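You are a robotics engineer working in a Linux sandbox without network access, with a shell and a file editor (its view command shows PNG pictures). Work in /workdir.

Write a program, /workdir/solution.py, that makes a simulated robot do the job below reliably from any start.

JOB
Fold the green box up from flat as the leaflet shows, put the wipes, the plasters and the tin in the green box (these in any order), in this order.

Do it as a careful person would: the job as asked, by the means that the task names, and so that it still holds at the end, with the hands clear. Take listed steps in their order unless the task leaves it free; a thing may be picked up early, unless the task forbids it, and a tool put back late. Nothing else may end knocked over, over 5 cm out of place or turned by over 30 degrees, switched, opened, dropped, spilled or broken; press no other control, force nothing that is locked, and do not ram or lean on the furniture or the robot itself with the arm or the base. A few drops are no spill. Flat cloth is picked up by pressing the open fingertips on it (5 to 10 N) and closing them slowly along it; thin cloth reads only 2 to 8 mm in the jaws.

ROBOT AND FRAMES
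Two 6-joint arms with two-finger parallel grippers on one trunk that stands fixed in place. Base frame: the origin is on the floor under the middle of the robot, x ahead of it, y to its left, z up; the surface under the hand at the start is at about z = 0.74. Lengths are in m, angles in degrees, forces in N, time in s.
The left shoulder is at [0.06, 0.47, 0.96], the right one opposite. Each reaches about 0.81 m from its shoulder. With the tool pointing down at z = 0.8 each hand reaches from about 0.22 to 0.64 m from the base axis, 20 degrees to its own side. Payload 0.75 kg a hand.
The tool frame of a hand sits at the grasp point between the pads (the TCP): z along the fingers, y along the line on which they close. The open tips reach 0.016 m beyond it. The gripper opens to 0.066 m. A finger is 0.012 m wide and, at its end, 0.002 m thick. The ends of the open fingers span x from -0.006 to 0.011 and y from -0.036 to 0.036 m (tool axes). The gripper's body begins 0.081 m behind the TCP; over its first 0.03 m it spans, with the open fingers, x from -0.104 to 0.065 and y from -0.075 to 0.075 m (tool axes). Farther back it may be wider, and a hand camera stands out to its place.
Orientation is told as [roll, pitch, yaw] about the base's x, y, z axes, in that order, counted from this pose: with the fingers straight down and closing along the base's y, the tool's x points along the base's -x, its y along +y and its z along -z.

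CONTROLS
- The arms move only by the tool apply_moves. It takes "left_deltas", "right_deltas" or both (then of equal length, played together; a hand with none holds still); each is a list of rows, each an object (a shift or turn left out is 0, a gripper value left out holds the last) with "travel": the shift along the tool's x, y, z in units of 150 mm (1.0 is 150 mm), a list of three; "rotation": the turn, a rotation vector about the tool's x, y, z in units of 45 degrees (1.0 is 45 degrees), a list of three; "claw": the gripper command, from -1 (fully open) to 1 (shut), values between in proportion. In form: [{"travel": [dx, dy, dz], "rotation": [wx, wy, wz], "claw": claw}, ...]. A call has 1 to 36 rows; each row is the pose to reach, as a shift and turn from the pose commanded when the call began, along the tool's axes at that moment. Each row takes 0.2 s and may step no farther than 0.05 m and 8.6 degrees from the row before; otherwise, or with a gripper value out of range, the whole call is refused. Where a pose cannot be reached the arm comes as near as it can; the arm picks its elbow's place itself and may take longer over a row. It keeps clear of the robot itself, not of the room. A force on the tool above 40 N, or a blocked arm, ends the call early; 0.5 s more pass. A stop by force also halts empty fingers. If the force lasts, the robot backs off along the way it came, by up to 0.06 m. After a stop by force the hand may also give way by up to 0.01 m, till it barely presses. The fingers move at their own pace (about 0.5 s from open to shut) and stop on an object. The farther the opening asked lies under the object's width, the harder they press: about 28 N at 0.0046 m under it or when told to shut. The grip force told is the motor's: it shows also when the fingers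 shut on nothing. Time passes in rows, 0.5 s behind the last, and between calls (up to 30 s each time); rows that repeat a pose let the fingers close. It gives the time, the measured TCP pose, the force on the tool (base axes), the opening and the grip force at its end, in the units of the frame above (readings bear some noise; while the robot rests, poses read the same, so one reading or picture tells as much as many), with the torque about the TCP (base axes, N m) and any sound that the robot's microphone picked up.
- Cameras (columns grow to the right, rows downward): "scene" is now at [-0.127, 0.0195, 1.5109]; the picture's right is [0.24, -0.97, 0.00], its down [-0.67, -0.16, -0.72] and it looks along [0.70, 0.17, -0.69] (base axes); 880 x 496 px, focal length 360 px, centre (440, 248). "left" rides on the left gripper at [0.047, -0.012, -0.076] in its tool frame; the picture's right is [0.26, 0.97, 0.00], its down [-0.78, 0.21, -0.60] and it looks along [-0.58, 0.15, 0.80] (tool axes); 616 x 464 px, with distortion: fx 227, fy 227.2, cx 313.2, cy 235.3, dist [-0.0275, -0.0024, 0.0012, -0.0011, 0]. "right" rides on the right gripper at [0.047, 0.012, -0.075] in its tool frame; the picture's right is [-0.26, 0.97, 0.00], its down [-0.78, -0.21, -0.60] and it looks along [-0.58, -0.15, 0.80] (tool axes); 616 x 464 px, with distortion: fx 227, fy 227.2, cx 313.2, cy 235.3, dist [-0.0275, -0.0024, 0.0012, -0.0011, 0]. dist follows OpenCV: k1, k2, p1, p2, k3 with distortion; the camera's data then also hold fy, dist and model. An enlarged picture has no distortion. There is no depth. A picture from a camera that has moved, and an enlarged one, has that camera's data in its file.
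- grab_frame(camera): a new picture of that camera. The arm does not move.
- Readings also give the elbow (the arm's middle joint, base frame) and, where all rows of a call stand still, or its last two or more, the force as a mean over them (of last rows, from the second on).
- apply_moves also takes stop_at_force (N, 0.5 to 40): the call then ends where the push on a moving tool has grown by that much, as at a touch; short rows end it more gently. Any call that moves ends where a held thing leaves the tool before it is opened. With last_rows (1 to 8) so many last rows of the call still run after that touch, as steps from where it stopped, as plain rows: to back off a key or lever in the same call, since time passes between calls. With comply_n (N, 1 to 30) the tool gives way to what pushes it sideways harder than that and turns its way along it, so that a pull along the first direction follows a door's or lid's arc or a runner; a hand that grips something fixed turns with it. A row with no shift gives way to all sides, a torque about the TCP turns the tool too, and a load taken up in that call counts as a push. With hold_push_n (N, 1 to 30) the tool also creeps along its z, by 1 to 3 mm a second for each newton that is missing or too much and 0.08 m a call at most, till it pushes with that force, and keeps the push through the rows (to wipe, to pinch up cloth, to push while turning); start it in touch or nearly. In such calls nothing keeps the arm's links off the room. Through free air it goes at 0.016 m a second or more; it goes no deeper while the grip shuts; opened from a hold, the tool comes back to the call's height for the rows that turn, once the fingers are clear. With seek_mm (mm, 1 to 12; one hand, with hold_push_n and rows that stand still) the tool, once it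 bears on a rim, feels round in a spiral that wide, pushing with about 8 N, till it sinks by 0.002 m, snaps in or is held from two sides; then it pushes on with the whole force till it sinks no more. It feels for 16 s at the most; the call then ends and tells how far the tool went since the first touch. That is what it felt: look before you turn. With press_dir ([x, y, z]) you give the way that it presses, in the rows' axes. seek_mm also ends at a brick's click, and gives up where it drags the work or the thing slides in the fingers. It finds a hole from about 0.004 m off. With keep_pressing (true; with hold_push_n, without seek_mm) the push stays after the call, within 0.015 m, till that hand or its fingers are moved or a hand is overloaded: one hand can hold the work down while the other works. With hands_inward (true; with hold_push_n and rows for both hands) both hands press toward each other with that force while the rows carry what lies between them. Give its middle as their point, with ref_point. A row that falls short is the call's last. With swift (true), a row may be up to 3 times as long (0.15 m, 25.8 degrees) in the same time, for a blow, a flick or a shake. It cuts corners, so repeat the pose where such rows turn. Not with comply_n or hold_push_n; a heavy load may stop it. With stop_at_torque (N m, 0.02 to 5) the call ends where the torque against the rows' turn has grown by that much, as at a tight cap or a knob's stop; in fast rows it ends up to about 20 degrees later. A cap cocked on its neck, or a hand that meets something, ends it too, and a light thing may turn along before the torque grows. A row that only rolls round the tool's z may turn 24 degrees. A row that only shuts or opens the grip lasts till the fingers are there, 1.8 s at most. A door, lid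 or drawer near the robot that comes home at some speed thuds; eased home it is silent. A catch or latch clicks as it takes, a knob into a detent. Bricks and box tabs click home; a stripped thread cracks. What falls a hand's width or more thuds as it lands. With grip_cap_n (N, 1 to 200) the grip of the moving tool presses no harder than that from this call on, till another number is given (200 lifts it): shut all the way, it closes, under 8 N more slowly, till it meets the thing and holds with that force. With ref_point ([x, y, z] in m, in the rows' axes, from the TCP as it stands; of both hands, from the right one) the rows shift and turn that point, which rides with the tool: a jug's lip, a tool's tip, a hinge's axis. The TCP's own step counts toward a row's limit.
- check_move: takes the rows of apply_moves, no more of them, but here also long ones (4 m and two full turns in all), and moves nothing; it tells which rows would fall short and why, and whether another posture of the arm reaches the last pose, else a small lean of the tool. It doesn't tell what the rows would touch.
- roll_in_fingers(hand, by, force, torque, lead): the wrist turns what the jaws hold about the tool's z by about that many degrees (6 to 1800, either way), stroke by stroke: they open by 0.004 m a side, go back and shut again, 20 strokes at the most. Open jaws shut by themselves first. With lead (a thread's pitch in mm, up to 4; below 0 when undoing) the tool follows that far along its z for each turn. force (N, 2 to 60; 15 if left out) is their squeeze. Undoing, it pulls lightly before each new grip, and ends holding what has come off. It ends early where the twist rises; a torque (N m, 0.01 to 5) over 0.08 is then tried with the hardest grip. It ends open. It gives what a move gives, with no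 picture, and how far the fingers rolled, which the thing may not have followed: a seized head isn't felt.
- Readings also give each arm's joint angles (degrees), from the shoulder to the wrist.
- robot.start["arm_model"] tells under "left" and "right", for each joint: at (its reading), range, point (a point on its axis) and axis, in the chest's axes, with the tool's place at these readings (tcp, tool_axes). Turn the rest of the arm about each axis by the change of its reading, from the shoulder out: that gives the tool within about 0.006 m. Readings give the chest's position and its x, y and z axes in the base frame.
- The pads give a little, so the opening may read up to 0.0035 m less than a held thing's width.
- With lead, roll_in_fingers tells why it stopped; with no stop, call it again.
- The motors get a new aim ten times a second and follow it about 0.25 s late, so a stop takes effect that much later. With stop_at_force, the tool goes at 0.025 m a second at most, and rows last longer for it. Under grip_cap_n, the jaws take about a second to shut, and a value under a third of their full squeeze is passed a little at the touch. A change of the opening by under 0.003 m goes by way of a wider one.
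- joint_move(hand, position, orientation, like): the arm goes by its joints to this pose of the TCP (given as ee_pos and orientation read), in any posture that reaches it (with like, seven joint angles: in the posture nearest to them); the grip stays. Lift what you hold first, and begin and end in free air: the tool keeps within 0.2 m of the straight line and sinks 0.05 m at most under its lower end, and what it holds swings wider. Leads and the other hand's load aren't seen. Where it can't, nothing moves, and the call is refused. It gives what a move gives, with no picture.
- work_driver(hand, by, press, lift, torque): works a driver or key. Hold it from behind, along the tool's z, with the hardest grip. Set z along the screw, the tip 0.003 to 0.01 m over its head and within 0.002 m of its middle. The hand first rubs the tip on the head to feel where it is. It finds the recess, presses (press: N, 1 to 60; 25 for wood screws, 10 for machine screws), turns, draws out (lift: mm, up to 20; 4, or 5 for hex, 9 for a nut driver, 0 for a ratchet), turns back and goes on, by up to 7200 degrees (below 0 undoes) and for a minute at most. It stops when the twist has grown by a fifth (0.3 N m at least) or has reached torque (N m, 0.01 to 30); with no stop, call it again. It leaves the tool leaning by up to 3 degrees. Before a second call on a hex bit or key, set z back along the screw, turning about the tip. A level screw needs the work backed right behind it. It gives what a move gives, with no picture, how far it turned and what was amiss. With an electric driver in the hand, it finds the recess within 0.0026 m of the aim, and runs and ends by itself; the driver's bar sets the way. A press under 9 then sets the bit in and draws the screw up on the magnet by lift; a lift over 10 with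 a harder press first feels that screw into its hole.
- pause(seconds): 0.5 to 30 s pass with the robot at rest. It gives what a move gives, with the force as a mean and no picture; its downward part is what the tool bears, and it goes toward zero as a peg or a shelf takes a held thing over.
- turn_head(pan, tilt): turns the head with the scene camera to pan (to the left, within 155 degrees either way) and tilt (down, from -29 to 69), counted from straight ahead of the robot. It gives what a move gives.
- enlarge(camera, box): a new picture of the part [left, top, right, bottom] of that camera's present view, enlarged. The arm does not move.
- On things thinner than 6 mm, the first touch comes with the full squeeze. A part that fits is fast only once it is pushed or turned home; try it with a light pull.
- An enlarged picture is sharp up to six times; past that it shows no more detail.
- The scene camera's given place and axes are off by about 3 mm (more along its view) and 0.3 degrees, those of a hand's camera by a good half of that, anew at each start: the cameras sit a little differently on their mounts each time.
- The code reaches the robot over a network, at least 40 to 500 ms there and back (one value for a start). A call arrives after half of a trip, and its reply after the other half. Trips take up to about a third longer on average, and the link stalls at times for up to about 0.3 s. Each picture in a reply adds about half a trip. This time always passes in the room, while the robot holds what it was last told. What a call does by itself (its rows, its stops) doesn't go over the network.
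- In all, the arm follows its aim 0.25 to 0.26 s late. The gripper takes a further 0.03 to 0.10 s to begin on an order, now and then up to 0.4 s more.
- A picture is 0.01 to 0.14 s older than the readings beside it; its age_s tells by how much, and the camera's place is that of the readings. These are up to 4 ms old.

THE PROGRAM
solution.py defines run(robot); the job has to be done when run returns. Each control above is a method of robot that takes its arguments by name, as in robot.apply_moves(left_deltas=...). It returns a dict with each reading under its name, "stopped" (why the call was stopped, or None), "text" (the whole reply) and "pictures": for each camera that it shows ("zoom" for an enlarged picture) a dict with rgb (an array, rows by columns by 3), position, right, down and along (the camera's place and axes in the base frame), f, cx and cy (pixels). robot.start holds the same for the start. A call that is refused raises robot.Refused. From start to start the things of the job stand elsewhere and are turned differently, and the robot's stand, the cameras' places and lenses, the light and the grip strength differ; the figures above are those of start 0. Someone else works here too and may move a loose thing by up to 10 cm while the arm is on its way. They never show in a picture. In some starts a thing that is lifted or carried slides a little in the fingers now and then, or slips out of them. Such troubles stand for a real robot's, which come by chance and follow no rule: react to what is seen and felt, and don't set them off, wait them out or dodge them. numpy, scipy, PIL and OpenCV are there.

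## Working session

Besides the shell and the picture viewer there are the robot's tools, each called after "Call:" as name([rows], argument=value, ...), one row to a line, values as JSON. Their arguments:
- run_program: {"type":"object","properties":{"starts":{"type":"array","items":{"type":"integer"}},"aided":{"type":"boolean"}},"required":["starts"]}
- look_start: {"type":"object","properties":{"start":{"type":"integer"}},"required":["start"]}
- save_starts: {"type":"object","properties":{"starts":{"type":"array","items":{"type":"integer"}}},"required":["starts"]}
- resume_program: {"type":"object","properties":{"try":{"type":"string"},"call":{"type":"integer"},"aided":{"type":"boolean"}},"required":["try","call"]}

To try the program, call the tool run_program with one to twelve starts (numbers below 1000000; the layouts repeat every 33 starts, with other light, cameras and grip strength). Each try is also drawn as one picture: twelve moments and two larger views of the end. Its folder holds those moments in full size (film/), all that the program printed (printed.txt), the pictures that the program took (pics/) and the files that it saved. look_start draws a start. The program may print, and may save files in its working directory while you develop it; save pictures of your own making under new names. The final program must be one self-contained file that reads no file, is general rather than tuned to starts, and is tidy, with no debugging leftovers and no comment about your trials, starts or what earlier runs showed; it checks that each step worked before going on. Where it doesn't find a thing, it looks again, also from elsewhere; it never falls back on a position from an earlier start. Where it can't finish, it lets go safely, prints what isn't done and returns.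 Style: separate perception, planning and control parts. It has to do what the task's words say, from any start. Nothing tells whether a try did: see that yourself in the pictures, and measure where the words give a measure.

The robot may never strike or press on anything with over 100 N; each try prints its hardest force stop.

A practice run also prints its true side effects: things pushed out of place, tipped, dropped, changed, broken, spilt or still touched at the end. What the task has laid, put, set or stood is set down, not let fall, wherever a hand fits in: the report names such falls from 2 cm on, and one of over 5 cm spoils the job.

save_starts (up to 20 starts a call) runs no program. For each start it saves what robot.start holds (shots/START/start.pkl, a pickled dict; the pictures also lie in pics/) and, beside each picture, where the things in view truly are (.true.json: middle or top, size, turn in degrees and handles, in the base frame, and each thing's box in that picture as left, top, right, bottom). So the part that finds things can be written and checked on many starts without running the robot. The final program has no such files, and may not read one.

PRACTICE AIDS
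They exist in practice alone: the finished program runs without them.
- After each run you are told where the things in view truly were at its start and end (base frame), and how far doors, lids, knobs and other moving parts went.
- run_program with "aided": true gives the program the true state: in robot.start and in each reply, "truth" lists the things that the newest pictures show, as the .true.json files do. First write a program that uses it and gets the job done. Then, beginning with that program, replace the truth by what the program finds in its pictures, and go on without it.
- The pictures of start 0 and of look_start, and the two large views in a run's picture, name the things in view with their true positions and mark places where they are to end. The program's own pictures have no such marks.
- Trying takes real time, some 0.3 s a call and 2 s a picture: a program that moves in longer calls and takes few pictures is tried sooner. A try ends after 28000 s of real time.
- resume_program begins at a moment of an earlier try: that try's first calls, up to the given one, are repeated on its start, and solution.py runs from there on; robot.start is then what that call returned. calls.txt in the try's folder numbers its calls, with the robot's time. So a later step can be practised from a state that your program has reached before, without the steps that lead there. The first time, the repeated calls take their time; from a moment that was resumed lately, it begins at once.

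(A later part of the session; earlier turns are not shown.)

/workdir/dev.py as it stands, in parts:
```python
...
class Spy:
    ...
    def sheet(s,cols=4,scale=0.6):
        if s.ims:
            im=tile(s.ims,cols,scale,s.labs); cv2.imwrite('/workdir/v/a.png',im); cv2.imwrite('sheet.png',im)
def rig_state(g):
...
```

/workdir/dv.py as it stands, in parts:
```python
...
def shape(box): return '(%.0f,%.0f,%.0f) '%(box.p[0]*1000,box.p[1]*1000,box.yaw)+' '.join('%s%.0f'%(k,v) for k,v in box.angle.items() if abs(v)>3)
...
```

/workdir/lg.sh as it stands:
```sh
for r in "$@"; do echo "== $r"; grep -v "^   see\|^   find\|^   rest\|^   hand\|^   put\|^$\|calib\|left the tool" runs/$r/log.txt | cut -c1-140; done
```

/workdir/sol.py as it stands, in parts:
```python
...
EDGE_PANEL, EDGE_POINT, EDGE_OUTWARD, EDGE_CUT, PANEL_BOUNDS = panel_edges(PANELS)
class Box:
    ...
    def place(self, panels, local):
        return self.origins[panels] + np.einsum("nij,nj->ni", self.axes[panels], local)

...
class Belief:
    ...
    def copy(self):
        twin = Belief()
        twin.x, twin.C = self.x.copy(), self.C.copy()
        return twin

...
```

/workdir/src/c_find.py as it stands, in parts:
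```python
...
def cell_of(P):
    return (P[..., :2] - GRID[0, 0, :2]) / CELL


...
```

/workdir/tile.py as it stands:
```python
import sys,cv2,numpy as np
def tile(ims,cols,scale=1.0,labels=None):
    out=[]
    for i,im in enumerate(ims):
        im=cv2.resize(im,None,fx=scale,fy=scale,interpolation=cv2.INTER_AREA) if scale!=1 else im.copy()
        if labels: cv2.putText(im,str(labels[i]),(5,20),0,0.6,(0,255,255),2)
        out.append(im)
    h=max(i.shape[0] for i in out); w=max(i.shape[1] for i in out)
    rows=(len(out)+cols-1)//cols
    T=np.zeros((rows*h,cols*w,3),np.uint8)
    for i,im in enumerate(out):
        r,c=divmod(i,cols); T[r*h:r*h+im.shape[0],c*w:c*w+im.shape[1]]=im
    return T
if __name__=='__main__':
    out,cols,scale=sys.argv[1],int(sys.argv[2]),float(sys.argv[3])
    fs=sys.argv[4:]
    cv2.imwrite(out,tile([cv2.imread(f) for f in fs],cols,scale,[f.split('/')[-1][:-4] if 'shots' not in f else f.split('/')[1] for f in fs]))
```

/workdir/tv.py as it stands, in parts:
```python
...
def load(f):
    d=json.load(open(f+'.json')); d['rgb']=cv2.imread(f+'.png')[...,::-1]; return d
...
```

Call:
resume_program(try="078_start25", call=368, aided=true)

```text
start 25: the program ran to its end; ended at 609 s after 55 calls; force stops 0; side effects: none; picture: runs/090_start25/film.png
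truly, at the start (base frame, m): green box middle [0.339, 0.281, 0.741], turned -53.0 degrees; wipes middle [0.507, -0.059, 0.762], turned -50.0 degrees; green box inside top [0.343, 0.283, 0.743], turned -53.0 degrees; plasters middle [0.565, -0.004, 0.759], turned -46.0 degrees; tin middle [0.622, 0.051, 0.761], turned -46.0 degrees; green box right front ear middle [0.341, 0.129, 0.741], turned to 0.0 degrees (shut 90.0, open 0.0); green box right inner wall middle [0.454, 0.127, 0.741], turned to 0.0 degrees (shut 90.0, open 0.0); green box right wall top middle [0.435, 0.152, 0.741], turned to 0.0 degrees (shut 90.0, open 0.0); small bamboo board middle [0.568, 0.0, 0.743], turned -46.0 degrees; green box right outer wall middle [0.415, 0.178, 0.741], turned to 0.0 degrees (shut 90.0, open 0.0); green box front wall middle [0.267, 0.226, 0.741], turned to 0.0 degrees (shut 90.0, open 0.0); green box back wall middle [0.412, 0.335, 0.741], turned to 0.0 degrees (shut 90.0, open 0.0); green box left back ear middle [0.338, 0.432, 0.741], turned to 0.0 degrees (shut 90.0, open 0.0); green box right back ear middle [0.484, 0.236, 0.741], turned to 0.0 degrees (shut 90.0, open 0.0); green box left outer wall middle [0.263, 0.383, 0.741], turned to 0.0 degrees (shut 90.0, open 0.0); green box left wall top middle [0.244, 0.409, 0.741], turned to 0.0 degrees (shut 90.0, open 0.0)
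truly, at the end (base frame, m): green box middle [0.4, 0.162, 0.741], turned -99.0 degrees; wipes middle [0.507, -0.059, 0.762], turned -50.0 degrees; green box inside top [0.404, 0.161, 0.743], turned -99.0 degrees; plasters middle [0.565, -0.004, 0.759], turned -46.0 degrees; tin middle [0.622, 0.051, 0.761], turned -46.0 degrees; green box left wall top middle [0.415, 0.256, 0.8], turned to 78.7 degrees (shut 90.0, open 0.0); green box right inner wall middle [0.373, -0.003, 0.805], turned to 1.1 degrees (shut 90.0, open 0.0); green box right wall top middle [0.377, 0.02, 0.783], turned to 1.0 degrees (shut 90.0, open 0.0); green box left inner wall middle [0.415, 0.252, 0.772], turned to 100.5 degrees (shut 90.0, open 0.0); green box left outer wall middle [0.416, 0.259, 0.771], turned to 89.6 degrees (shut 90.0, open 0.0); green box right back ear middle [0.419, 0.06, 0.77], turned to 84.5 degrees (shut 90.0, open 0.0); green box right front ear middle [0.351, 0.072, 0.769], turned to 85.8 degrees (shut 90.0, open 0.0); green box left back ear middle [0.45, 0.25, 0.77], turned to 89.5 degrees (shut 90.0, open 0.0); green box right outer wall middle [0.381, 0.043, 0.761], turned to 42.1 degrees (shut 90.0, open 0.0); green box back wall middle [0.462, 0.152, 0.771], turned to 88.5 degrees (shut 90.0, open 0.0); green box front wall middle [0.339, 0.172, 0.771], turned to 89.7 degrees (shut 90.0, open 0.0)
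truly, parts that move: green box right front ear turns from 90 (shut) to 0 (open) degrees: 0 at the start, 0 to 95.4 on the way, 85.8 at the end; green box right inner wall turns from 90 (shut) to 0 (open) degrees: 0 at the start, 0 to 1.1 on the way, 1.1 at the end; green box right wall top turns from 90 (shut) to 0 (open) degrees: 0 at the start, 0 to 1.1 on the way, 1 at the end; green box right outer wall turns from 90 (shut) to 0 (open) degrees: 0 at the start, 0 to 43.4 on the way, 42.1 at the end; green box front wall turns from 90 (shut) to 0 (open) degrees: 0 at the start, 0 to 89.9 on the way, 89.7 at the end; green box back wall turns from 90 (shut) to 0 (open) degrees: 0 at the start, 0 to 88.5 on the way, 88.5 at the end; green box left back ear turns from 90 (shut) to 0 (open) degrees: 0 at the start, 0 to 89.8 on the way, 89.5 at the end; green box right back ear turns from 90 (shut) to 0 (open) degrees: 0 at the start, 0 to 93.7 on the way, 84.5 at the end
END 423 t608 (400,162,-99) F90? LF90 RF86 B88 LB90 RB84 Lo90 Lt79 Li100 Ro42
```

Call:
run_program(starts=[14,25,20,7,10,31], aided=true)

```text
start 14: the program ran to its end; ended at 927 s after 632 calls; force stops 1, the hardest at 40 N; side effects: none; picture: runs/091_start14/film.png
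truly, at the start (base frame, m): green box middle [0.303, 0.196, 0.741], turned -57.0 degrees; wipes middle [0.599, -0.086, 0.762], turned 126.0 degrees; green box inside top [0.306, 0.199, 0.743], turned -57.0 degrees; plasters middle [0.537, -0.137, 0.759], turned 129.0 degrees; tin middle [0.475, -0.188, 0.761], turned 130.0 degrees; green box back wall middle [0.379, 0.245, 0.741], turned to 0.0 degrees (shut 90.0, open 0.0); green box right back ear middle [0.444, 0.141, 0.741], turned to 0.0 degrees (shut 90.0, open 0.0); green box right outer wall middle [0.372, 0.089, 0.741], turned to 0.0 degrees (shut 90.0, open 0.0); green box front wall middle [0.227, 0.148, 0.741], turned to 0.0 degrees (shut 90.0, open 0.0); green box left back ear middle [0.312, 0.347, 0.741], turned to 0.0 degrees (shut 90.0, open 0.0); green box right wall top middle [0.389, 0.062, 0.741], turned to 0.0 degrees (shut 90.0, open 0.0); green box left outer wall middle [0.234, 0.304, 0.741], turned to 0.0 degrees (shut 90.0, open 0.0); green box right front ear middle [0.294, 0.045, 0.741], turned to 0.0 degrees (shut 90.0, open 0.0); green box right inner wall middle [0.406, 0.035, 0.741], turned to 0.0 degrees (shut 90.0, open 0.0); green box left wall top middle [0.217, 0.331, 0.741], turned to 0.0 degrees (shut 90.0, open 0.0); green box left front ear middle [0.162, 0.251, 0.741], turned to 0.0 degrees (shut 90.0, open 0.0)
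truly, at the end (base frame, m): green box middle [0.339, 0.004, 0.741], turned -4.0 degrees; wipes middle [0.301, 0.011, 0.758], turned 88.0 degrees; green box inside top [0.339, 0.008, 0.743], turned -4.0 degrees; plasters middle [0.356, 0.017, 0.755], turned -91.0 degrees; tin middle [0.402, -0.006, 0.757], turned -75.0 degrees; box leaflet middle [0.478, 0.601, 0.873], turned -43.0 degrees
truly, parts that move: green box back wall turns from 90 (shut) to 0 (open) degrees: 0 at the start, 0 to 140.1 on the way, 88.7 at the end; green box right back ear turns from 90 (shut) to 0 (open) degrees: 0 at the start, -6.5 to 152.1 on the way, 89.5 at the end; green box right outer wall turns from 90 (shut) to 0 (open) degrees: 0 at the start, 0 to 93.5 on the way, 89.6 at the end; green box front wall turns from 90 (shut) to 0 (open) degrees: 0 at the start, 0 to 140.2 on the way, 89.2 at the end; green box left back ear turns from 90 (shut) to 0 (open) degrees: 0 at the start, -6.5 to 148.1 on the way, 89.5 at the end; green box right wall top turns from 90 (shut) to 0 (open) degrees: 0 at the start, -0.1 to 99.6 on the way, 80.1 at the end; green box left outer wall turns from 90 (shut) to 0 (open) degrees: 0 at the start, 0 to 94.7 on the way, 89.6 at the end; green box right front ear turns from 90 (shut) to 0 (open) degrees: 0 at the start, -5.7 to 150.9 on the way, 89.5 at the end
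Interrupted (pinch B): stopped in row 6 (left hand): the force on the tool passed its limit at 40 N (the readings are from after t
Done: the box is folded and holds all three goods.
END 632 t926 (339,4,-4) F89? LF90? RF90? B89? LB90? RB90? Lo90? Lt82? Li97? Ro90? Rt80? Ri99?

start 25: the program ran to its end; ended at 819 s after 583 calls; force stops 2, the hardest at 40 N; side effects: tee pile was pushed out of place; picture: runs/091_start25/film.png
truly, at the start (base frame, m): green box middle [0.339, 0.281, 0.741], turned -53.0 degrees; wipes middle [0.507, -0.059, 0.762], turned -50.0 degrees; green box inside top [0.343, 0.283, 0.743], turned -53.0 degrees; plasters middle [0.565, -0.004, 0.759], turned -46.0 degrees; tin middle [0.622, 0.051, 0.761], turned -46.0 degrees; green box right front ear middle [0.341, 0.129, 0.741], turned to 0.0 degrees (shut 90.0, open 0.0); green box right inner wall middle [0.454, 0.127, 0.741], turned to 0.0 degrees (shut 90.0, open 0.0); green box right wall top middle [0.435, 0.152, 0.741], turned to 0.0 degrees (shut 90.0, open 0.0); small bamboo board middle [0.568, 0.0, 0.743], turned -46.0 degrees; green box right outer wall middle [0.415, 0.178, 0.741], turned to 0.0 degrees (shut 90.0, open 0.0); green box front wall middle [0.267, 0.226, 0.741], turned to 0.0 degrees (shut 90.0, open 0.0); green box back wall middle [0.412, 0.335, 0.741], turned to 0.0 degrees (shut 90.0, open 0.0); green box left back ear middle [0.338, 0.432, 0.741], turned to 0.0 degrees (shut 90.0, open 0.0); green box right back ear middle [0.484, 0.236, 0.741], turned to 0.0 degrees (shut 90.0, open 0.0); green box left outer wall middle [0.263, 0.383, 0.741], turned to 0.0 degrees (shut 90.0, open 0.0); green box left wall top middle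 [0.244, 0.409, 0.741], turned to 0.0 degrees (shut 90.0, open 0.0)
truly, at the end (base frame, m): green box middle [0.362, 0.068, 0.741], turned 134.0 degrees; wipes middle [0.394, 0.04, 0.758], turned -137.0 degrees; green box inside top [0.36, 0.065, 0.743], turned 134.0 degrees; plasters middle [0.341, 0.071, 0.755], turned -131.0 degrees; tin middle [0.622, 0.051, 0.761], turned -46.0 degrees; box leaflet middle [0.508, 0.693, 0.873], turned -44.0 degrees
truly, parts that move: green box right front ear turns from 90 (shut) to 0 (open) degrees: 0 at the start, -8.4 to 148.7 on the way, 89.5 at the end; green box right inner wall turns from 90 (shut) to 0 (open) degrees: 0 at the start, -0.1 to 110.6 on the way, 96.5 at the end; green box right wall top turns from 90 (shut) to 0 (open) degrees: 0 at the start, -0.1 to 99.7 on the way, 82.8 at the end; green box right outer wall turns from 90 (shut) to 0 (open) degrees: 0 at the start, 0 to 93.6 on the way, 89.5 at the end; green box front wall turns from 90 (shut) to 0 (open) degrees: 0 at the start, 0 to 141.2 on the way, 89.1 at the end; green box back wall turns from 90 (shut) to 0 (open) degrees: 0 at the start, 0 to 142.1 on the way, 89.6 at the end; green box left back ear turns from 90 (shut) to 0 (open) degrees: 0 at the start, -10.1 to 150.7 on the way, 89.5 at the end; green box right back ear turns from 90 (shut) to 0 (open) degrees: 0 at the start, -10.1 to 151.5 on the way, 89.5 at the end
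Interrupted (pinch B): stopped in row 5 (left hand): the force on the tool passed its limit at 40 N (the readings are from after t
Interrupted (pinch B): stopped in row 4 (left hand): the force on the tool passed its limit at 40 N (the readings are from after t
Left for now: no way found to take the tin
Left for now: no way found to take the tin
Not done: putting the tin in
END 583 t814 (362,68,134) F89? LF90? RF90? B90? LB90? RB90? Lo90? Lt80? Li99? Ro90? Rt83? Ri96?

start 20: the program ran to its end; ended at 748 s after 562 calls; force stops 0; side effects: none; picture: runs/091_start20/film.png
truly, at the start (base frame, m): green box middle [0.281, 0.18, 0.741], turned -8.0 degrees; wipes middle [0.438, -0.088, 0.762], turned -49.0 degrees; green box inside top [0.282, 0.183, 0.743], turned -8.0 degrees; plasters middle [0.495, -0.031, 0.759], turned -45.0 degrees; tin middle [0.551, 0.025, 0.761], turned -45.0 degrees; green box front wall middle [0.269, 0.09, 0.741], turned to 0.0 degrees (shut 90.0, open 0.0); green box right front ear middle [0.39, 0.074, 0.741], turned to 0.0 degrees (shut 90.0, open 0.0); green box back wall middle [0.294, 0.269, 0.741], turned to 0.0 degrees (shut 90.0, open 0.0); green box right outer wall middle [0.408, 0.161, 0.741], turned to 0.0 degrees (shut 90.0, open 0.0); green box right back ear middle [0.415, 0.25, 0.741], turned to 0.0 degrees (shut 90.0, open 0.0); green box left outer wall middle [0.155, 0.198, 0.741], turned to 0.0 degrees (shut 90.0, open 0.0); small bamboo board middle [0.498, -0.028, 0.743], turned -45.0 degrees; green box right wall top middle [0.44, 0.157, 0.741], turned to 0.0 degrees (shut 90.0, open 0.0); green box left front ear middle [0.148, 0.109, 0.741], turned to 0.0 degrees (shut 90.0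, open 0.0); green box left back ear middle [0.173, 0.285, 0.741], turned to 0.0 degrees (shut 90.0, open 0.0); green box right inner wall middle [0.471, 0.152, 0.741], turned to 0.0 degrees (shut 90.0, open 0.0)
truly, at the end (base frame, m): green box middle [0.331, 0.115, 0.741], turned 112.0 degrees; wipes middle [0.348, 0.078, 0.758], turned -159.0 degrees; green box inside top [0.327, 0.113, 0.743], turned 112.0 degrees; plasters middle [0.314, 0.131, 0.755], turned -167.0 degrees; tin middle [0.312, 0.177, 0.757], turned 137.0 degrees; box leaflet middle [0.488, 0.684, 0.873], turned -45.0 degrees; green box right wall top middle [0.296, 0.203, 0.8], turned to 80.9 degrees (shut 90.0, open 0.0); green box right outer wall middle [0.294, 0.206, 0.771], turned to 89.6 degrees (shut 90.0, open 0.0); green box right inner wall middle [0.297, 0.2, 0.772], turned to 98.3 degrees (shut 90.0, open 0.0); green box right back ear middle [0.262, 0.19, 0.771], turned to 89.5 degrees (shut 90.0, open 0.0)
truly, parts that move: green box front wall turns from 90 (shut) to 0 (open) degrees: 0 at the start, 0 to 141 on the way, 86.9 at the end; green box right front ear turns from 90 (shut) to 0 (open) degrees: 0 at the start, -7.7 to 150.9 on the way, 89.5 at the end; green box back wall turns from 90 (shut) to 0 (open) degrees: 0 at the start, 0 to 140.5 on the way, 86.9 at the end; green box right outer wall turns from 90 (shut) to 0 (open) degrees: 0 at the start, 0 to 94.4 on the way, 89.6 at the end; green box right back ear turns from 90 (shut) to 0 (open) degrees: 0 at the start, -7 to 150.7 on the way, 89.5 at the end; green box left outer wall turns from 90 (shut) to 0 (open) degrees: 0 at the start, 0 to 94.5 on the way, 89.5 at the end; green box right wall top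 turns from 90 (shut) to 0 (open) degrees: 0 at the start, -0.1 to 99.8 on the way, 80.9 at the end; green box left front ear turns from 90 (shut) to 0 (open) degrees: 0 at the start, -7.7 to 147.9 on the way, 89.5 at the end
Done: the box is folded and holds all three goods.
END 562 t747 (331,115,112) F87? LF90? RF90 B87? LB90? RB90 Lo90? Lt86? Li93? Ro90 Rt81 Ri98

start 7: the program ran to its end; ended at 927 s after 600 calls; force stops 0; side effects: none; picture: runs/091_start7/film.png
truly, at the start (base frame, m): green box middle [0.375, 0.041, 0.741], turned -65.0 degrees; wipes middle [0.259, -0.303, 0.762], turned -85.0 degrees; green box inside top [0.378, 0.043, 0.743], turned -65.0 degrees; plasters middle [0.339, -0.292, 0.759], turned -82.0 degrees; tin middle [0.418, -0.28, 0.761], turned -82.0 degrees; green box front wall middle [0.292, 0.003, 0.741], turned to 0.0 degrees (shut 90.0, open 0.0); green box back wall middle [0.457, 0.079, 0.741], turned to 0.0 degrees (shut 90.0, open 0.0); green box right outer wall middle [0.428, -0.074, 0.741], turned to 0.0 degrees (shut 90.0, open 0.0); green box right front ear middle [0.345, -0.107, 0.741], turned to 0.0 degrees (shut 90.0, open 0.0); green box left outer wall middle [0.321, 0.157, 0.741], turned to 0.0 degrees (shut 90.0, open 0.0); green box left front ear middle [0.242, 0.115, 0.741], turned to 0.0 degrees (shut 90.0, open 0.0); green box right wall top middle [0.442, -0.104, 0.741], turned to 0.0 degrees (shut 90.0, open 0.0); green box right back ear middle [0.507, -0.032, 0.741], turned to 0.0 degrees (shut 90.0, open 0.0); green box left wall top middle [0.307, 0.186, 0.741], turned to 0.0 degrees (shut 90.0, open 0.0); green box left back ear middle [0.404, 0.19, 0.741],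 turned to 0.0 degrees (shut 90.0, open 0.0); green box right inner wall middle [0.455, -0.133, 0.741], turned to 0.0 degrees (shut 90.0, open 0.0)
truly, at the end (base frame, m): green box middle [0.365, 0.018, 0.741], turned -167.0 degrees; wipes middle [0.403, 0.029, 0.758], turned 102.0 degrees; green box inside top [0.366, 0.014, 0.743], turned -167.0 degrees; plasters middle [0.348, -0.001, 0.755], turned 99.0 degrees; tin middle [0.298, 0.018, 0.757], turned 118.0 degrees; small bamboo board middle [0.343, -0.291, 0.743], turned -82.0 degrees; black-banded bottle middle [0.195, 0.765, 0.785], turned 0.0 degrees; teal-banded bottle middle [0.265, 0.79, 0.785], turned 0.0 degrees; orange t-shirt middle [0.587, -0.281, 0.792], its own corners (two of the hem, then the upper outer ends) [[0.696, -0.256, 0.795], [0.694, -0.331, 0.79], [0.616, -0.349, 0.791], [0.617, -0.217, 0.793]], the middle of its top edge [0.698, -0.278, 0.791], 28% lying open; folded blue t-shirt middle [0.595, -0.292, 0.771], turned -89.0 degrees
truly, parts that move: green box front wall turns from 90 (shut) to 0 (open) degrees: 0 at the start, 0 to 133.7 on the way, 86.3 at the end; green box back wall turns from 90 (shut) to 0 (open) degrees: 0 at the start, 0 to 134.9 on the way, 87.2 at the end; green box right outer wall turns from 90 (shut) to 0 (open) degrees: 0 at the start, 0 to 94.5 on the way, 89.6 at the end; green box right front ear turns from 90 (shut) to 0 (open) degrees: 0 at the start, 0 to 149.5 on the way, 89.5 at the end; green box left outer wall turns from 90 (shut) to 0 (open) degrees: 0 at the start, 0 to 94.5 on the way, 89.6 at the end; green box left front ear turns from 90 (shut) to 0 (open) degrees: 0 at the start, -0.9 to 151.6 on the way, 89.5 at the end; green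 box right wall top turns from 90 (shut) to 0 (open) degrees: 0 at the start, -0.1 to 99.7 on the way, 80 at the end; green box right back ear turns from 90 (shut) to 0 (open) degrees: 0 at the start, -1.3 to 148.6 on the way, 89.5 at the end
Interrupted (tuck L): the fingers have slipped off the card
Done: the box is folded and holds all three goods.
END 600 t924 (365,18,-167) F86? LF90? RF90? B87? LB90? RB90? Lo90? Lt80? Li99? Ro90? Rt80? Ri99?

start 10: the program ran to its end; ended at 207 s after 150 calls; force stops 1, the hardest at 40 N; side effects: none; picture: runs/091_start10/film.png
truly, at the start (base frame, m): green box middle [0.378, -0.051, 0.741], turned -125.0 degrees; wipes middle [0.214, -0.338, 0.762], turned -89.0 degrees; green box inside top [0.381, -0.053, 0.743], turned -125.0 degrees; plasters middle [0.294, -0.331, 0.759], turned -86.0 degrees; tin middle [0.374, -0.325, 0.761], turned -85.0 degrees; green box front wall middle [0.304, 0.002, 0.741], turned to 0.0 degrees (shut 90.0, open 0.0); green box right front ear middle [0.235, -0.099, 0.741], turned to 0.0 degrees (shut 90.0, open 0.0); green box right outer wall middle [0.304, -0.155, 0.741], turned to 0.0 degrees (shut 90.0, open 0.0); green box left front ear middle [0.376, 0.101, 0.741], turned to 0.0 degrees (shut 90.0, open 0.0); green box right wall top middle [0.286, -0.181, 0.741], turned to 0.0 degrees (shut 90.0, open 0.0); green box left outer wall middle [0.452, 0.053, 0.741], turned to 0.0 degrees (shut 90.0, open 0.0); green box back wall middle [0.452, -0.103, 0.741], turned to 0.0 degrees (shut 90.0, open 0.0); green box right inner wall middle [0.267, -0.207, 0.741], turned to 0.0 degrees (shut 90.0, open 0.0); green box right back ear middle [0.38,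 -0.202, 0.741], turned to 0.0 degrees (shut 90.0, open 0.0); green box left wall top middle [0.471, 0.08, 0.741], turned to 0.0 degrees (shut 90.0, open 0.0); small bamboo board middle [0.299, -0.331, 0.743], turned -85.0 degrees
truly, at the end (base frame, m): green box middle [0.29, 0.081, 0.741], turned -120.0 degrees; wipes middle [0.214, -0.338, 0.762], turned -89.0 degrees; green box inside top [0.293, 0.079, 0.743], turned -120.0 degrees; plasters middle [0.294, -0.331, 0.759], turned -86.0 degrees; tin middle [0.374, -0.325, 0.761], turned -85.0 degrees; green box back wall middle [0.357, 0.042, 0.766], turned to 57.2 degrees (shut 90.0, open 0.0); green box right back ear middle [0.294, -0.063, 0.765], turned to -0.0 degrees (shut 90.0, open 0.0); green box left back ear middle [0.418, 0.147, 0.765], turned to -0.0 degrees (shut 90.0, open 0.0); green box right outer wall middle [0.225, -0.029, 0.742], turned to 0.0 degrees (shut 90.0, open 0.0); green box left outer wall middle [0.354, 0.191, 0.742], turned to 0.1 degrees (shut 90.0, open 0.0); green box front wall middle [0.212, 0.127, 0.742], turned to 0.7 degrees (shut 90.0, open 0.0); green box right wall top middle [0.209, -0.057, 0.742], turned to -0.0 degrees (shut 90.0, open 0.0); green box left wall top middle [0.371, 0.218, 0.742], turned to -0.0 degrees (shut 90.0, open 0.0); green box right inner wall middle [0.193, -0.085, 0.742], turned to 0.0 degrees (shut 90.0, open 0.0); green box left inner wall middle [0.387, 0.246, 0.742], turned to 0.0 degrees (shut 90.0, open 0.0); green box left front ear middle [0.275, 0.231, 0.742], turned to 0.3 degrees (shut 90.0, open 0.0)
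truly, parts that move: green box front wall turns from 90 (shut) to 0 (open) degrees: 0 at the start, 0 to 0.7 on the way, 0.7 at the end; green box right front ear turns from 90 (shut) to 0 (open) degrees: 0 at the start, 0 to 0.2 on the way, 0.2 at the end; green box right outer wall turns from 90 (shut) to 0 (open) degrees: 0 at the start, 0 to 0.5 on the way, 0 at the end; green box left front ear turns from 90 (shut) to 0 (open) degrees: 0 at the start, 0 to 0.3 on the way, 0.3 at the end; green box right wall top turns from 90 (shut) to 0 (open) degrees: 0 at the start, -0.1 to 0 on the way, -0 at the end; green box left outer wall turns from 90 (shut) to 0 (open) degrees: 0 at the start, 0 to 0.4 on the way, 0.1 at the end; green box back wall turns from 90 (shut) to 0 (open) degrees: 0 at the start, 0 to 111 on the way, 57.2 at the end; green box right inner wall turns from 90 (shut) to 0 (open) degrees: 0 at the start, 0 to 0 on the way, 0 at the end
Interrupted (pinch F): stopped in row 3 (left hand): the force on the tool passed its limit at 40 N (the readings are from after t
Stopped: no place found to bend F
Not done: folding the box (bend F, pinch B, raise B, bend B, ear LF, ear RF, ear LB, ear RB, tip L, tip R, tuck R, tuck L); puttin
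END 150 t207 (290,81,-120) B57

start 31: the program ran to its end; ended at 806 s after 571 calls; force stops 1, the hardest at 40 N; side effects: none; picture: runs/091_start31/film.png
truly, at the start (base frame, m): green box middle [0.274, 0.317, 0.741], turned -59.0 degrees; wipes middle [0.407, 0.023, 0.762], turned -44.0 degrees; green box inside top [0.278, 0.319, 0.743], turned -59.0 degrees; plasters middle [0.459, 0.084, 0.759], turned -41.0 degrees; tin middle [0.511, 0.144, 0.761], turned -41.0 degrees; green box back wall middle [0.352, 0.363, 0.741], turned to 0.0 degrees (shut 90.0, open 0.0); green box left back ear middle [0.288, 0.468, 0.741], turned to 0.0 degrees (shut 90.0, open 0.0); green box left outer wall middle [0.209, 0.427, 0.741], turned to 0.0 degrees (shut 90.0, open 0.0); green box left wall top middle [0.193, 0.454, 0.741], turned to 0.0 degrees (shut 90.0, open 0.0); green box right back ear middle [0.414, 0.258, 0.741], turned to 0.0 degrees (shut 90.0, open 0.0); green box left inner wall middle [0.176, 0.482, 0.741], turned to 0.0 degrees (shut 90.0, open 0.0); green box front wall middle [0.196, 0.271, 0.741], turned to 0.0 degrees (shut 90.0, open 0.0); green box right outer wall middle [0.34, 0.207, 0.741], turned to 0.0 degrees (shut 90.0, open 0.0); green box right wall top middle [0.356, 0.18, 0.741], turned to 0.0 degrees (shut 90.0, open 0.0); green box right front ear middle [0.26, 0.166, 0.741], turned to 0.0 degrees (shut 90.0, open 0.0); green box right inner wall middle [0.372, 0.152, 0.741], turned to 0.0 degrees (shut 90.0, open 0.0)
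truly, at the end (base frame, m): green box middle [0.306, 0.208, 0.741], turned -107.0 degrees; wipes middle [0.322, 0.246, 0.758], turned -18.0 degrees; green box inside top [0.31, 0.207, 0.743], turned -107.0 degrees; plasters middle [0.319, 0.186, 0.755], turned -14.0 degrees; tin middle [0.277, 0.149, 0.757], turned 155.0 degrees; green box left wall top middle [0.334, 0.299, 0.8], turned to 80.1 degrees (shut 90.0, open 0.0); green box left front ear middle [0.302, 0.309, 0.769], turned to 89.5 degrees (shut 90.0, open 0.0); green box left outer wall middle [0.335, 0.302, 0.771], turned to 89.6 degrees (shut 90.0, open 0.0); green box left inner wall middle [0.333, 0.295, 0.772], turned to 99.1 degrees (shut 90.0, open 0.0); green box front wall middle [0.247, 0.227, 0.771], turned to 89.8 degrees (shut 90.0, open 0.0); box leaflet middle [0.454, 0.777, 0.873], turned -47.0 degrees; green box back wall middle [0.364, 0.19, 0.771], turned to 91.0 degrees (shut 90.0, open 0.0)
truly, parts that move: green box back wall turns from 90 (shut) to 0 (open) degrees: 0 at the start, 0 to 142 on the way, 91 at the end; green box left back ear turns from 90 (shut) to 0 (open) degrees: 0 at the start, -8.7 to 149.3 on the way, 89.6 at the end; green box left outer wall turns from 90 (shut) to 0 (open) degrees: 0 at the start, 0 to 94.5 on the way, 89.6 at the end; green box left wall top turns from 90 (shut) to 0 (open) degrees: 0 at the start, -0.1 to 99.8 on the way, 80.1 at the end; green box right back ear turns from 90 (shut) to 0 (open) degrees: 0 at the start, -8.7 to 150.7 on the way, 89.6 at the end; green box left inner wall turns from 90 (shut) to 0 (open) degrees: 0 at the start, 0 to 109.5 on the way, 99.1 at the end; green box front wall turns from 90 (shut) to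 0 (open) degrees: 0 at the start, 0 to 141.3 on the way, 89.8 at the end; green box right outer wall turns from 90 (shut) to 0 (open) degrees: 0 at the start, 0 to 94.5 on the way, 89.6 at the end
Interrupted (pinch F): stopped in row 5 (left hand): the force on the tool passed its limit at 40 N (the readings are from after t
Done: the box is folded and holds all three goods.
END 571 t805 (306,208,-107) F90 LF90 RF90? B91 LB90? RB90? Lo90 Lt80 Li99 Ro90? Rt80? Ri99?
```

```bash
cd /workdir; sh lg.sh 091_start25 091_start10; grep -n "tin" runs/091_start25/log.txt | head -20
```

```text
== 091_start25
17 t21 pinch F  | (339,281,-53) 
33 t44 pinch B  | (326,277,-54) 
  !! stop 48 stopped in row 5 (left hand): the force on the tool passed its limit at 40 N (the readings are from after the  l[ 8. -3. 13.]
Interrupted (pinch B): stopped in row 5 (left hand): the force on the tool passed its limit at 40 N (the readings are from after the stop); 
59 t79 pinch B  | (325,278,-54) B9
  !! stop 73 stopped in row 4 (left hand): the force on the tool passed its limit at 40 N (the readings are from after the  l[13. -4. 17.]
Interrupted (pinch B): stopped in row 4 (left hand): the force on the tool passed its limit at 40 N (the readings are from after the stop); 
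84 t113 pinch B  | (322,277,-53) B13
100 t136 pinch B  | (319,276,-53) B24
116 t158 pinch B  | (316,274,-53) B32
133 t182 bend B  | (315,276,-53) B66
149 t205 move {'wall': 'B'} -> [408. 277. -98.] | (314,277,-53) B79
161 t225 pinch F  | (406,277,-98) B77
182 t252 pinch F  | (409,276,-98) F20 B77
203 t279 pinch F  | (415,275,-98) F31 B77
224 t306 bend F  | (420,274,-98) F65 B71
240 t334 ear RF  | (421,273,-98) F78 B71
255 t355 ear LF  | (413,282,-91) F77 RF76 B71
267 t376 ear LB  | (407,278,-96) F76 LF78 RF76 B71
281 t399 move {'wall': 'B'} -> [448. 198.  73.] | (414,273,-93) F76 LF77 RF76 B71 LB78
294 t420 ear RB  | (446,201,73) F76 LF77 RF76 B72 LB77
306 t438 tip L {'wall': 'B'} | (441,196,69) F76 LF77 RF76 B71 LB77 RB78
320 t462 tip R {'wall': 'B'} | (444,193,68) F73 LF77 RF76 B70 LB77 RB78 Lo44
334 t491 move {'wall': 'B'} -> [406. 150.  69.] | (447,195,69) F72 LF77 RF75 B69 LB77 RB77 Lo44 Ro43
348 t512 tuck R {'lean': 9} | (403,152,69) F72 LF77 RF75 B68 LB77 RB77 Lo44 Ro43
  !! 408 [('heard', 'click, click')]
418 t606 move {'wall': 'F'} -> [374. 152. 220.] | (401,152,70) F89 LF85 RF90 B90? LB86 RB90 Lo44 Ro90 Rt80 Ri99
433 t640 tuck L {'lean': 9} | (372,154,-140) F89 LF85 RF90 B90 LB86 RB90 Lo44 Ro90 Rt80 Ri99
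  !! 465 [('heard', 'click, click')]
Left for now: no way found to take the tin
490 t716 move {'wall': 'F'} -> [359.  78. 131.] | (371,154,-139) F89 LF90 RF90? B90? LB90? RB90? Lo90? Lt80 Li99? Ro90? Rt83? Ri96?
505 t738 pack plasters left spin180 p-34 r0 w60 slot[ 4. 15.] | (358,79,131) F89 LF90 RF90 B90 LB90 RB90? Lo90 Lt80 Li99 Ro90 Rt83 Ri96
   set 527 p[ 2 13 14]y0
531 t765 pack wipes right spin0 p-12 r9 w64 slot[-50.   0.] | (358,79,131) F89 LF90 RF90? B90 LB90 RB90? Lo90 Lt80 Li99 Ro90 Rt83 Ri96
   set 560 p[17 13 14]y5 w[-42  -4  17]y-1
Left for now: no way found to take the tin
Not done: putting the tin in
END 583 t814 (362,68,134) F89? LF90? RF90? B90? LB90? RB90? Lo90? Lt80? Li99? Ro90? Rt83? Ri96?
== 091_start10
17 t23 move {'x': 65} -> [319.  65.  55.] | (378,-51,-125) 
33 t42 pinch F  | (326,48,-121) 
51 t71 move {'x': 0} -> [328.  76.  59.] | (327,48,-121) B13
65 t90 pinch F  | (321,68,-121) B13
85 t121 pinch F  | (317,71,-120) B25
105 t146 pinch F  | (314,72,-120) B32
  !! stop 121 stopped in row 3 (left hand): the force on the tool passed its limit at 40 N (the readings are from after the  l[  4. -13.  26
Interrupted (pinch F): stopped in row 3 (left hand): the force on the tool passed its limit at 40 N (the readings are from after the stop); 
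133 t184 raise F  | (298,75,-119) B48
Stopped: no place found to bend F
Not done: folding the box (bend F, pinch B, raise B, bend B, ear LF, ear RF, ear LB, ear RB, tip L, tip R, tuck R, tuck L); putting the tin 
END 150 t207 (290,81,-120) B57
93:   find 482 tin s 1.00 [ 8.5 -0.3 -2.6] y+0
98:   find 490 tin s 1.00 [ 8.6 -0.3 -2.7] y+0
99:Left for now: no way found to take the tin
125:   find 568 tin s 1.00 [ 8.1 -0.3 -2.6] y+0
129:   find 575 tin s 1.00 [ 8.1 -0.2 -2.6] y+0
130:Left for now: no way found to take the tin
132:   find 578 tin s 1.00 [ 8.1 -0.3 -2.6] y+0
136:Not done: putting the tin in
```

View /workdir/runs/091_start25/film.png

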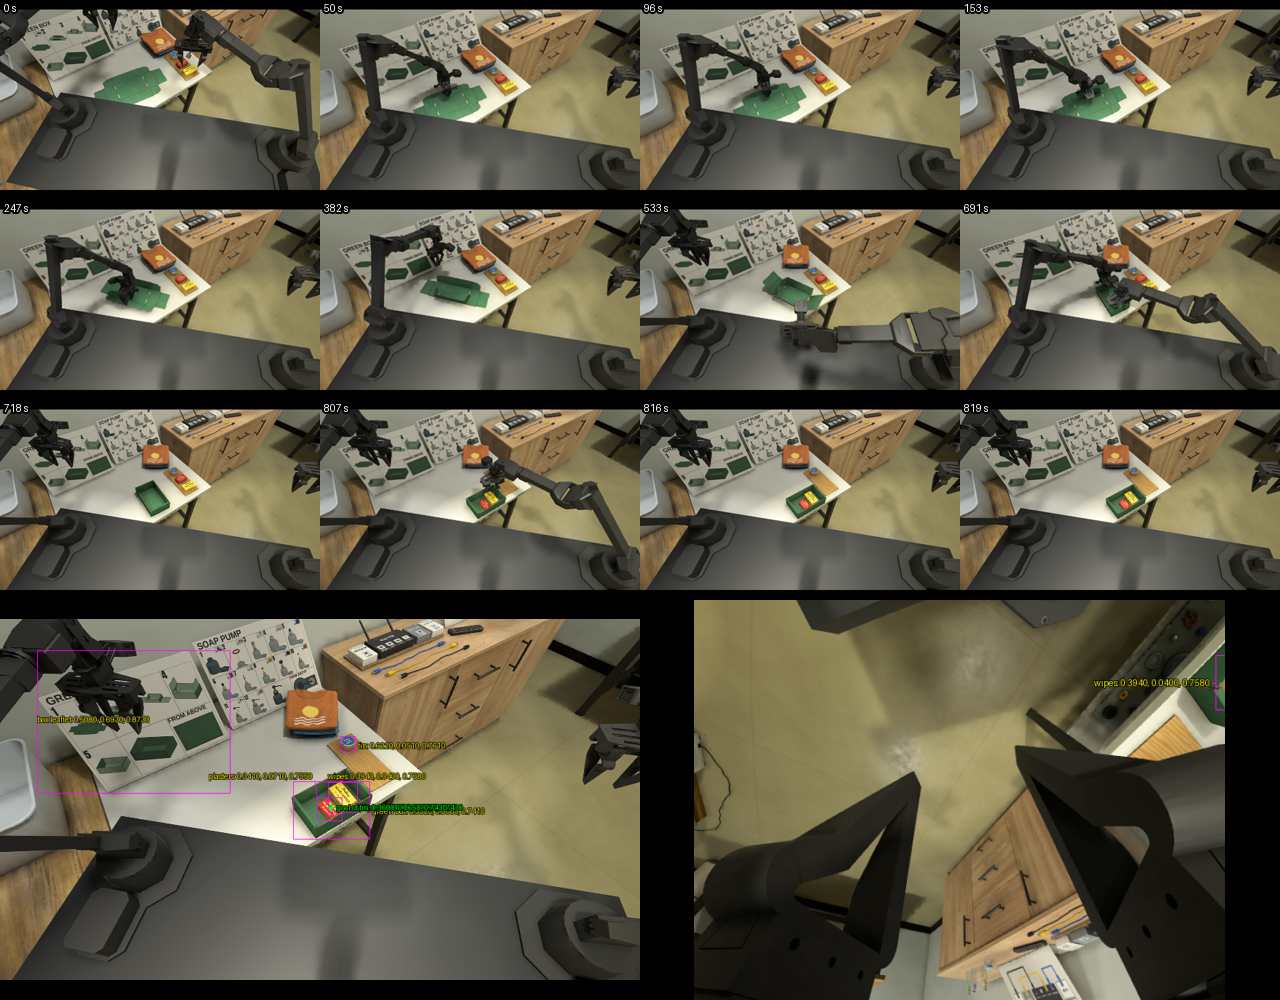

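```bash
cd /workdir; cat src/c_find.py | sed -n '/class TableMap/,$p'; cat > t7.py <<'EOF'
from tv import *
import pickle
R='runs/091_start25/'
d=pickle.load(open(R+'st/281.pkl','rb')); tm=d['table']
im=np.zeros(tm.to_low.shape+(3,),np.uint8); im[...,1]=(tm.to_rim>0)*90; im[tm.to_low<=0]=(0,140,255); im[tm.to_tall<=0]=(255,255,255)
im=cv2.resize(im,None,fx=4,fy=4,interpolation=cv2.INTER_NEAREST)
for c,col in ((281,(255,0,0)),(294,(0,0,255)),(320,(255,0,255))):
    b=pickle.load(open(R+'st/%d.pkl'%c,'rb'))['belief'].box
    for p in b.place(EDGE_PANEL,EDGE_POINT): u=cell_of(p)*4; cv2.circle(im,(int(u[1]),int(u[0])),1,col,-1)
cv2.imwrite('v/m.png',im[::-1,::-1]); print(im.shape)
EOF
python3 t7.py; ls runs/091_start25/looks | sort -n | tr '\n' ' ' | cut -c150-420; python3 - <<'EOF'
import pickle,cv2,numpy as np,glob
ims=[]
for c in (280,284,293,305,309,319,333,347):
    f=min(glob.glob('/workdir/runs/091_start25/looks/*.pkl'),key=lambda f:abs(int(f.split('/')[-1][:-4])-c))
    d=pickle.load(open(f,'rb')); im=cv2.resize(cv2.imdecode(d['pics'][0][0]['rgb'],1)[...,::-1],(440,248)).copy(); cv2.putText(im,f.split('/')[-1],(5,20),0,.6,(0,0,255),2); ims.append(im)
m=cv2.imread('/workdir/v/m.png'); m=cv2.resize(m,(int(m.shape[1]*496/m.shape[0]),496))
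g=np.vstack([np.hstack(ims[:2]),np.hstack(ims[2:4]),np.hstack(ims[4:6]),np.hstack(ims[6:])])
cv2.imwrite('/workdir/v/a.png',np.hstack([g,np.vstack([m,np.zeros_like(m)])]))
EOF
```

```text
class TableMap:
    """Distances on the table's plane: to low things, to tall things, and to the end of the free table top."""

    def __init__(self, pic, box):
        colour, shown = from_above(pic)
        light, covered = colour.mean(-1), morph(silhouette(box, pic), cv2.MORPH_DILATE, 0.015)
        tint = np.ptp(colour, axis=-1) / (light + 0.05)
        pale = shown & (tint < 0.2) & ~is_robot(colour)
        contrast = np.abs(light - cv2.GaussianBlur(light, (0, 0), 1.2)) / (light + 0.01)
        plain = morph(pale & (contrast < 0.025) | covered, cv2.MORPH_OPEN, 0.03)
        labels = cv2.connectedComponents(plain.astype(np.uint8), connectivity=4)[1]
        table = labels == labels[tuple(np.round(cell_of(box.p)).astype(int))]
        table = morph(table, cv2.MORPH_DILATE, 0.01) & (pale | covered)
        red, green, blue = np.moveaxis(colour, -1, 0)
        coloured = shown & ~is_robot(colour) & ((red > 1.2 * green) | (blue > 1.3 * red) | (tint > 0.7))
        low = morph(morph(coloured & ~covered, cv2.MORPH_CLOSE, 0.01), cv2.MORPH_OPEN, 0.01)
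        printed = morph((pale | shown & is_card(colour)) & ~table & ~low, cv2.MORPH_CLOSE, 0.01)
        patches = cv2.connectedComponents(morph(printed, cv2.MORPH_OPEN, 0.03).astype(np.uint8))[1]
        inner = np.where(morph(patches > 0, cv2.MORPH_ERODE, 0.02), patches, 0)
        marks = np.bincount(inner.ravel(), ((contrast > 0.06) & (light > 0.55)).ravel(), patches.max() + 1)
        tall = (patches > 0) & (marks[patches] * CELL ** 2 > 0.003)
        self.to_low, self.to_tall, self.to_rim = distance_to(low), distance_to(tall), distance_to(~table)
(880, 1280, 3)
.pkl 164.pkl 182.pkl 186.pkl 203.pkl 207.pkl 224.pkl 228.pkl 240.pkl 244.pkl 255.pkl 258.pkl 267.pkl 270.pkl 281.pkl 284.pkl 294.pkl 297.pkl 306.pkl 309.pkl 320.pkl 325.pkl 334.pkl 338.pkl 348.pkl 353.pkl 356.pkl 359.pkl 362.pkl 367.pkl 390.pkl 418.pkl 423.pkl 433.pkl 43
```

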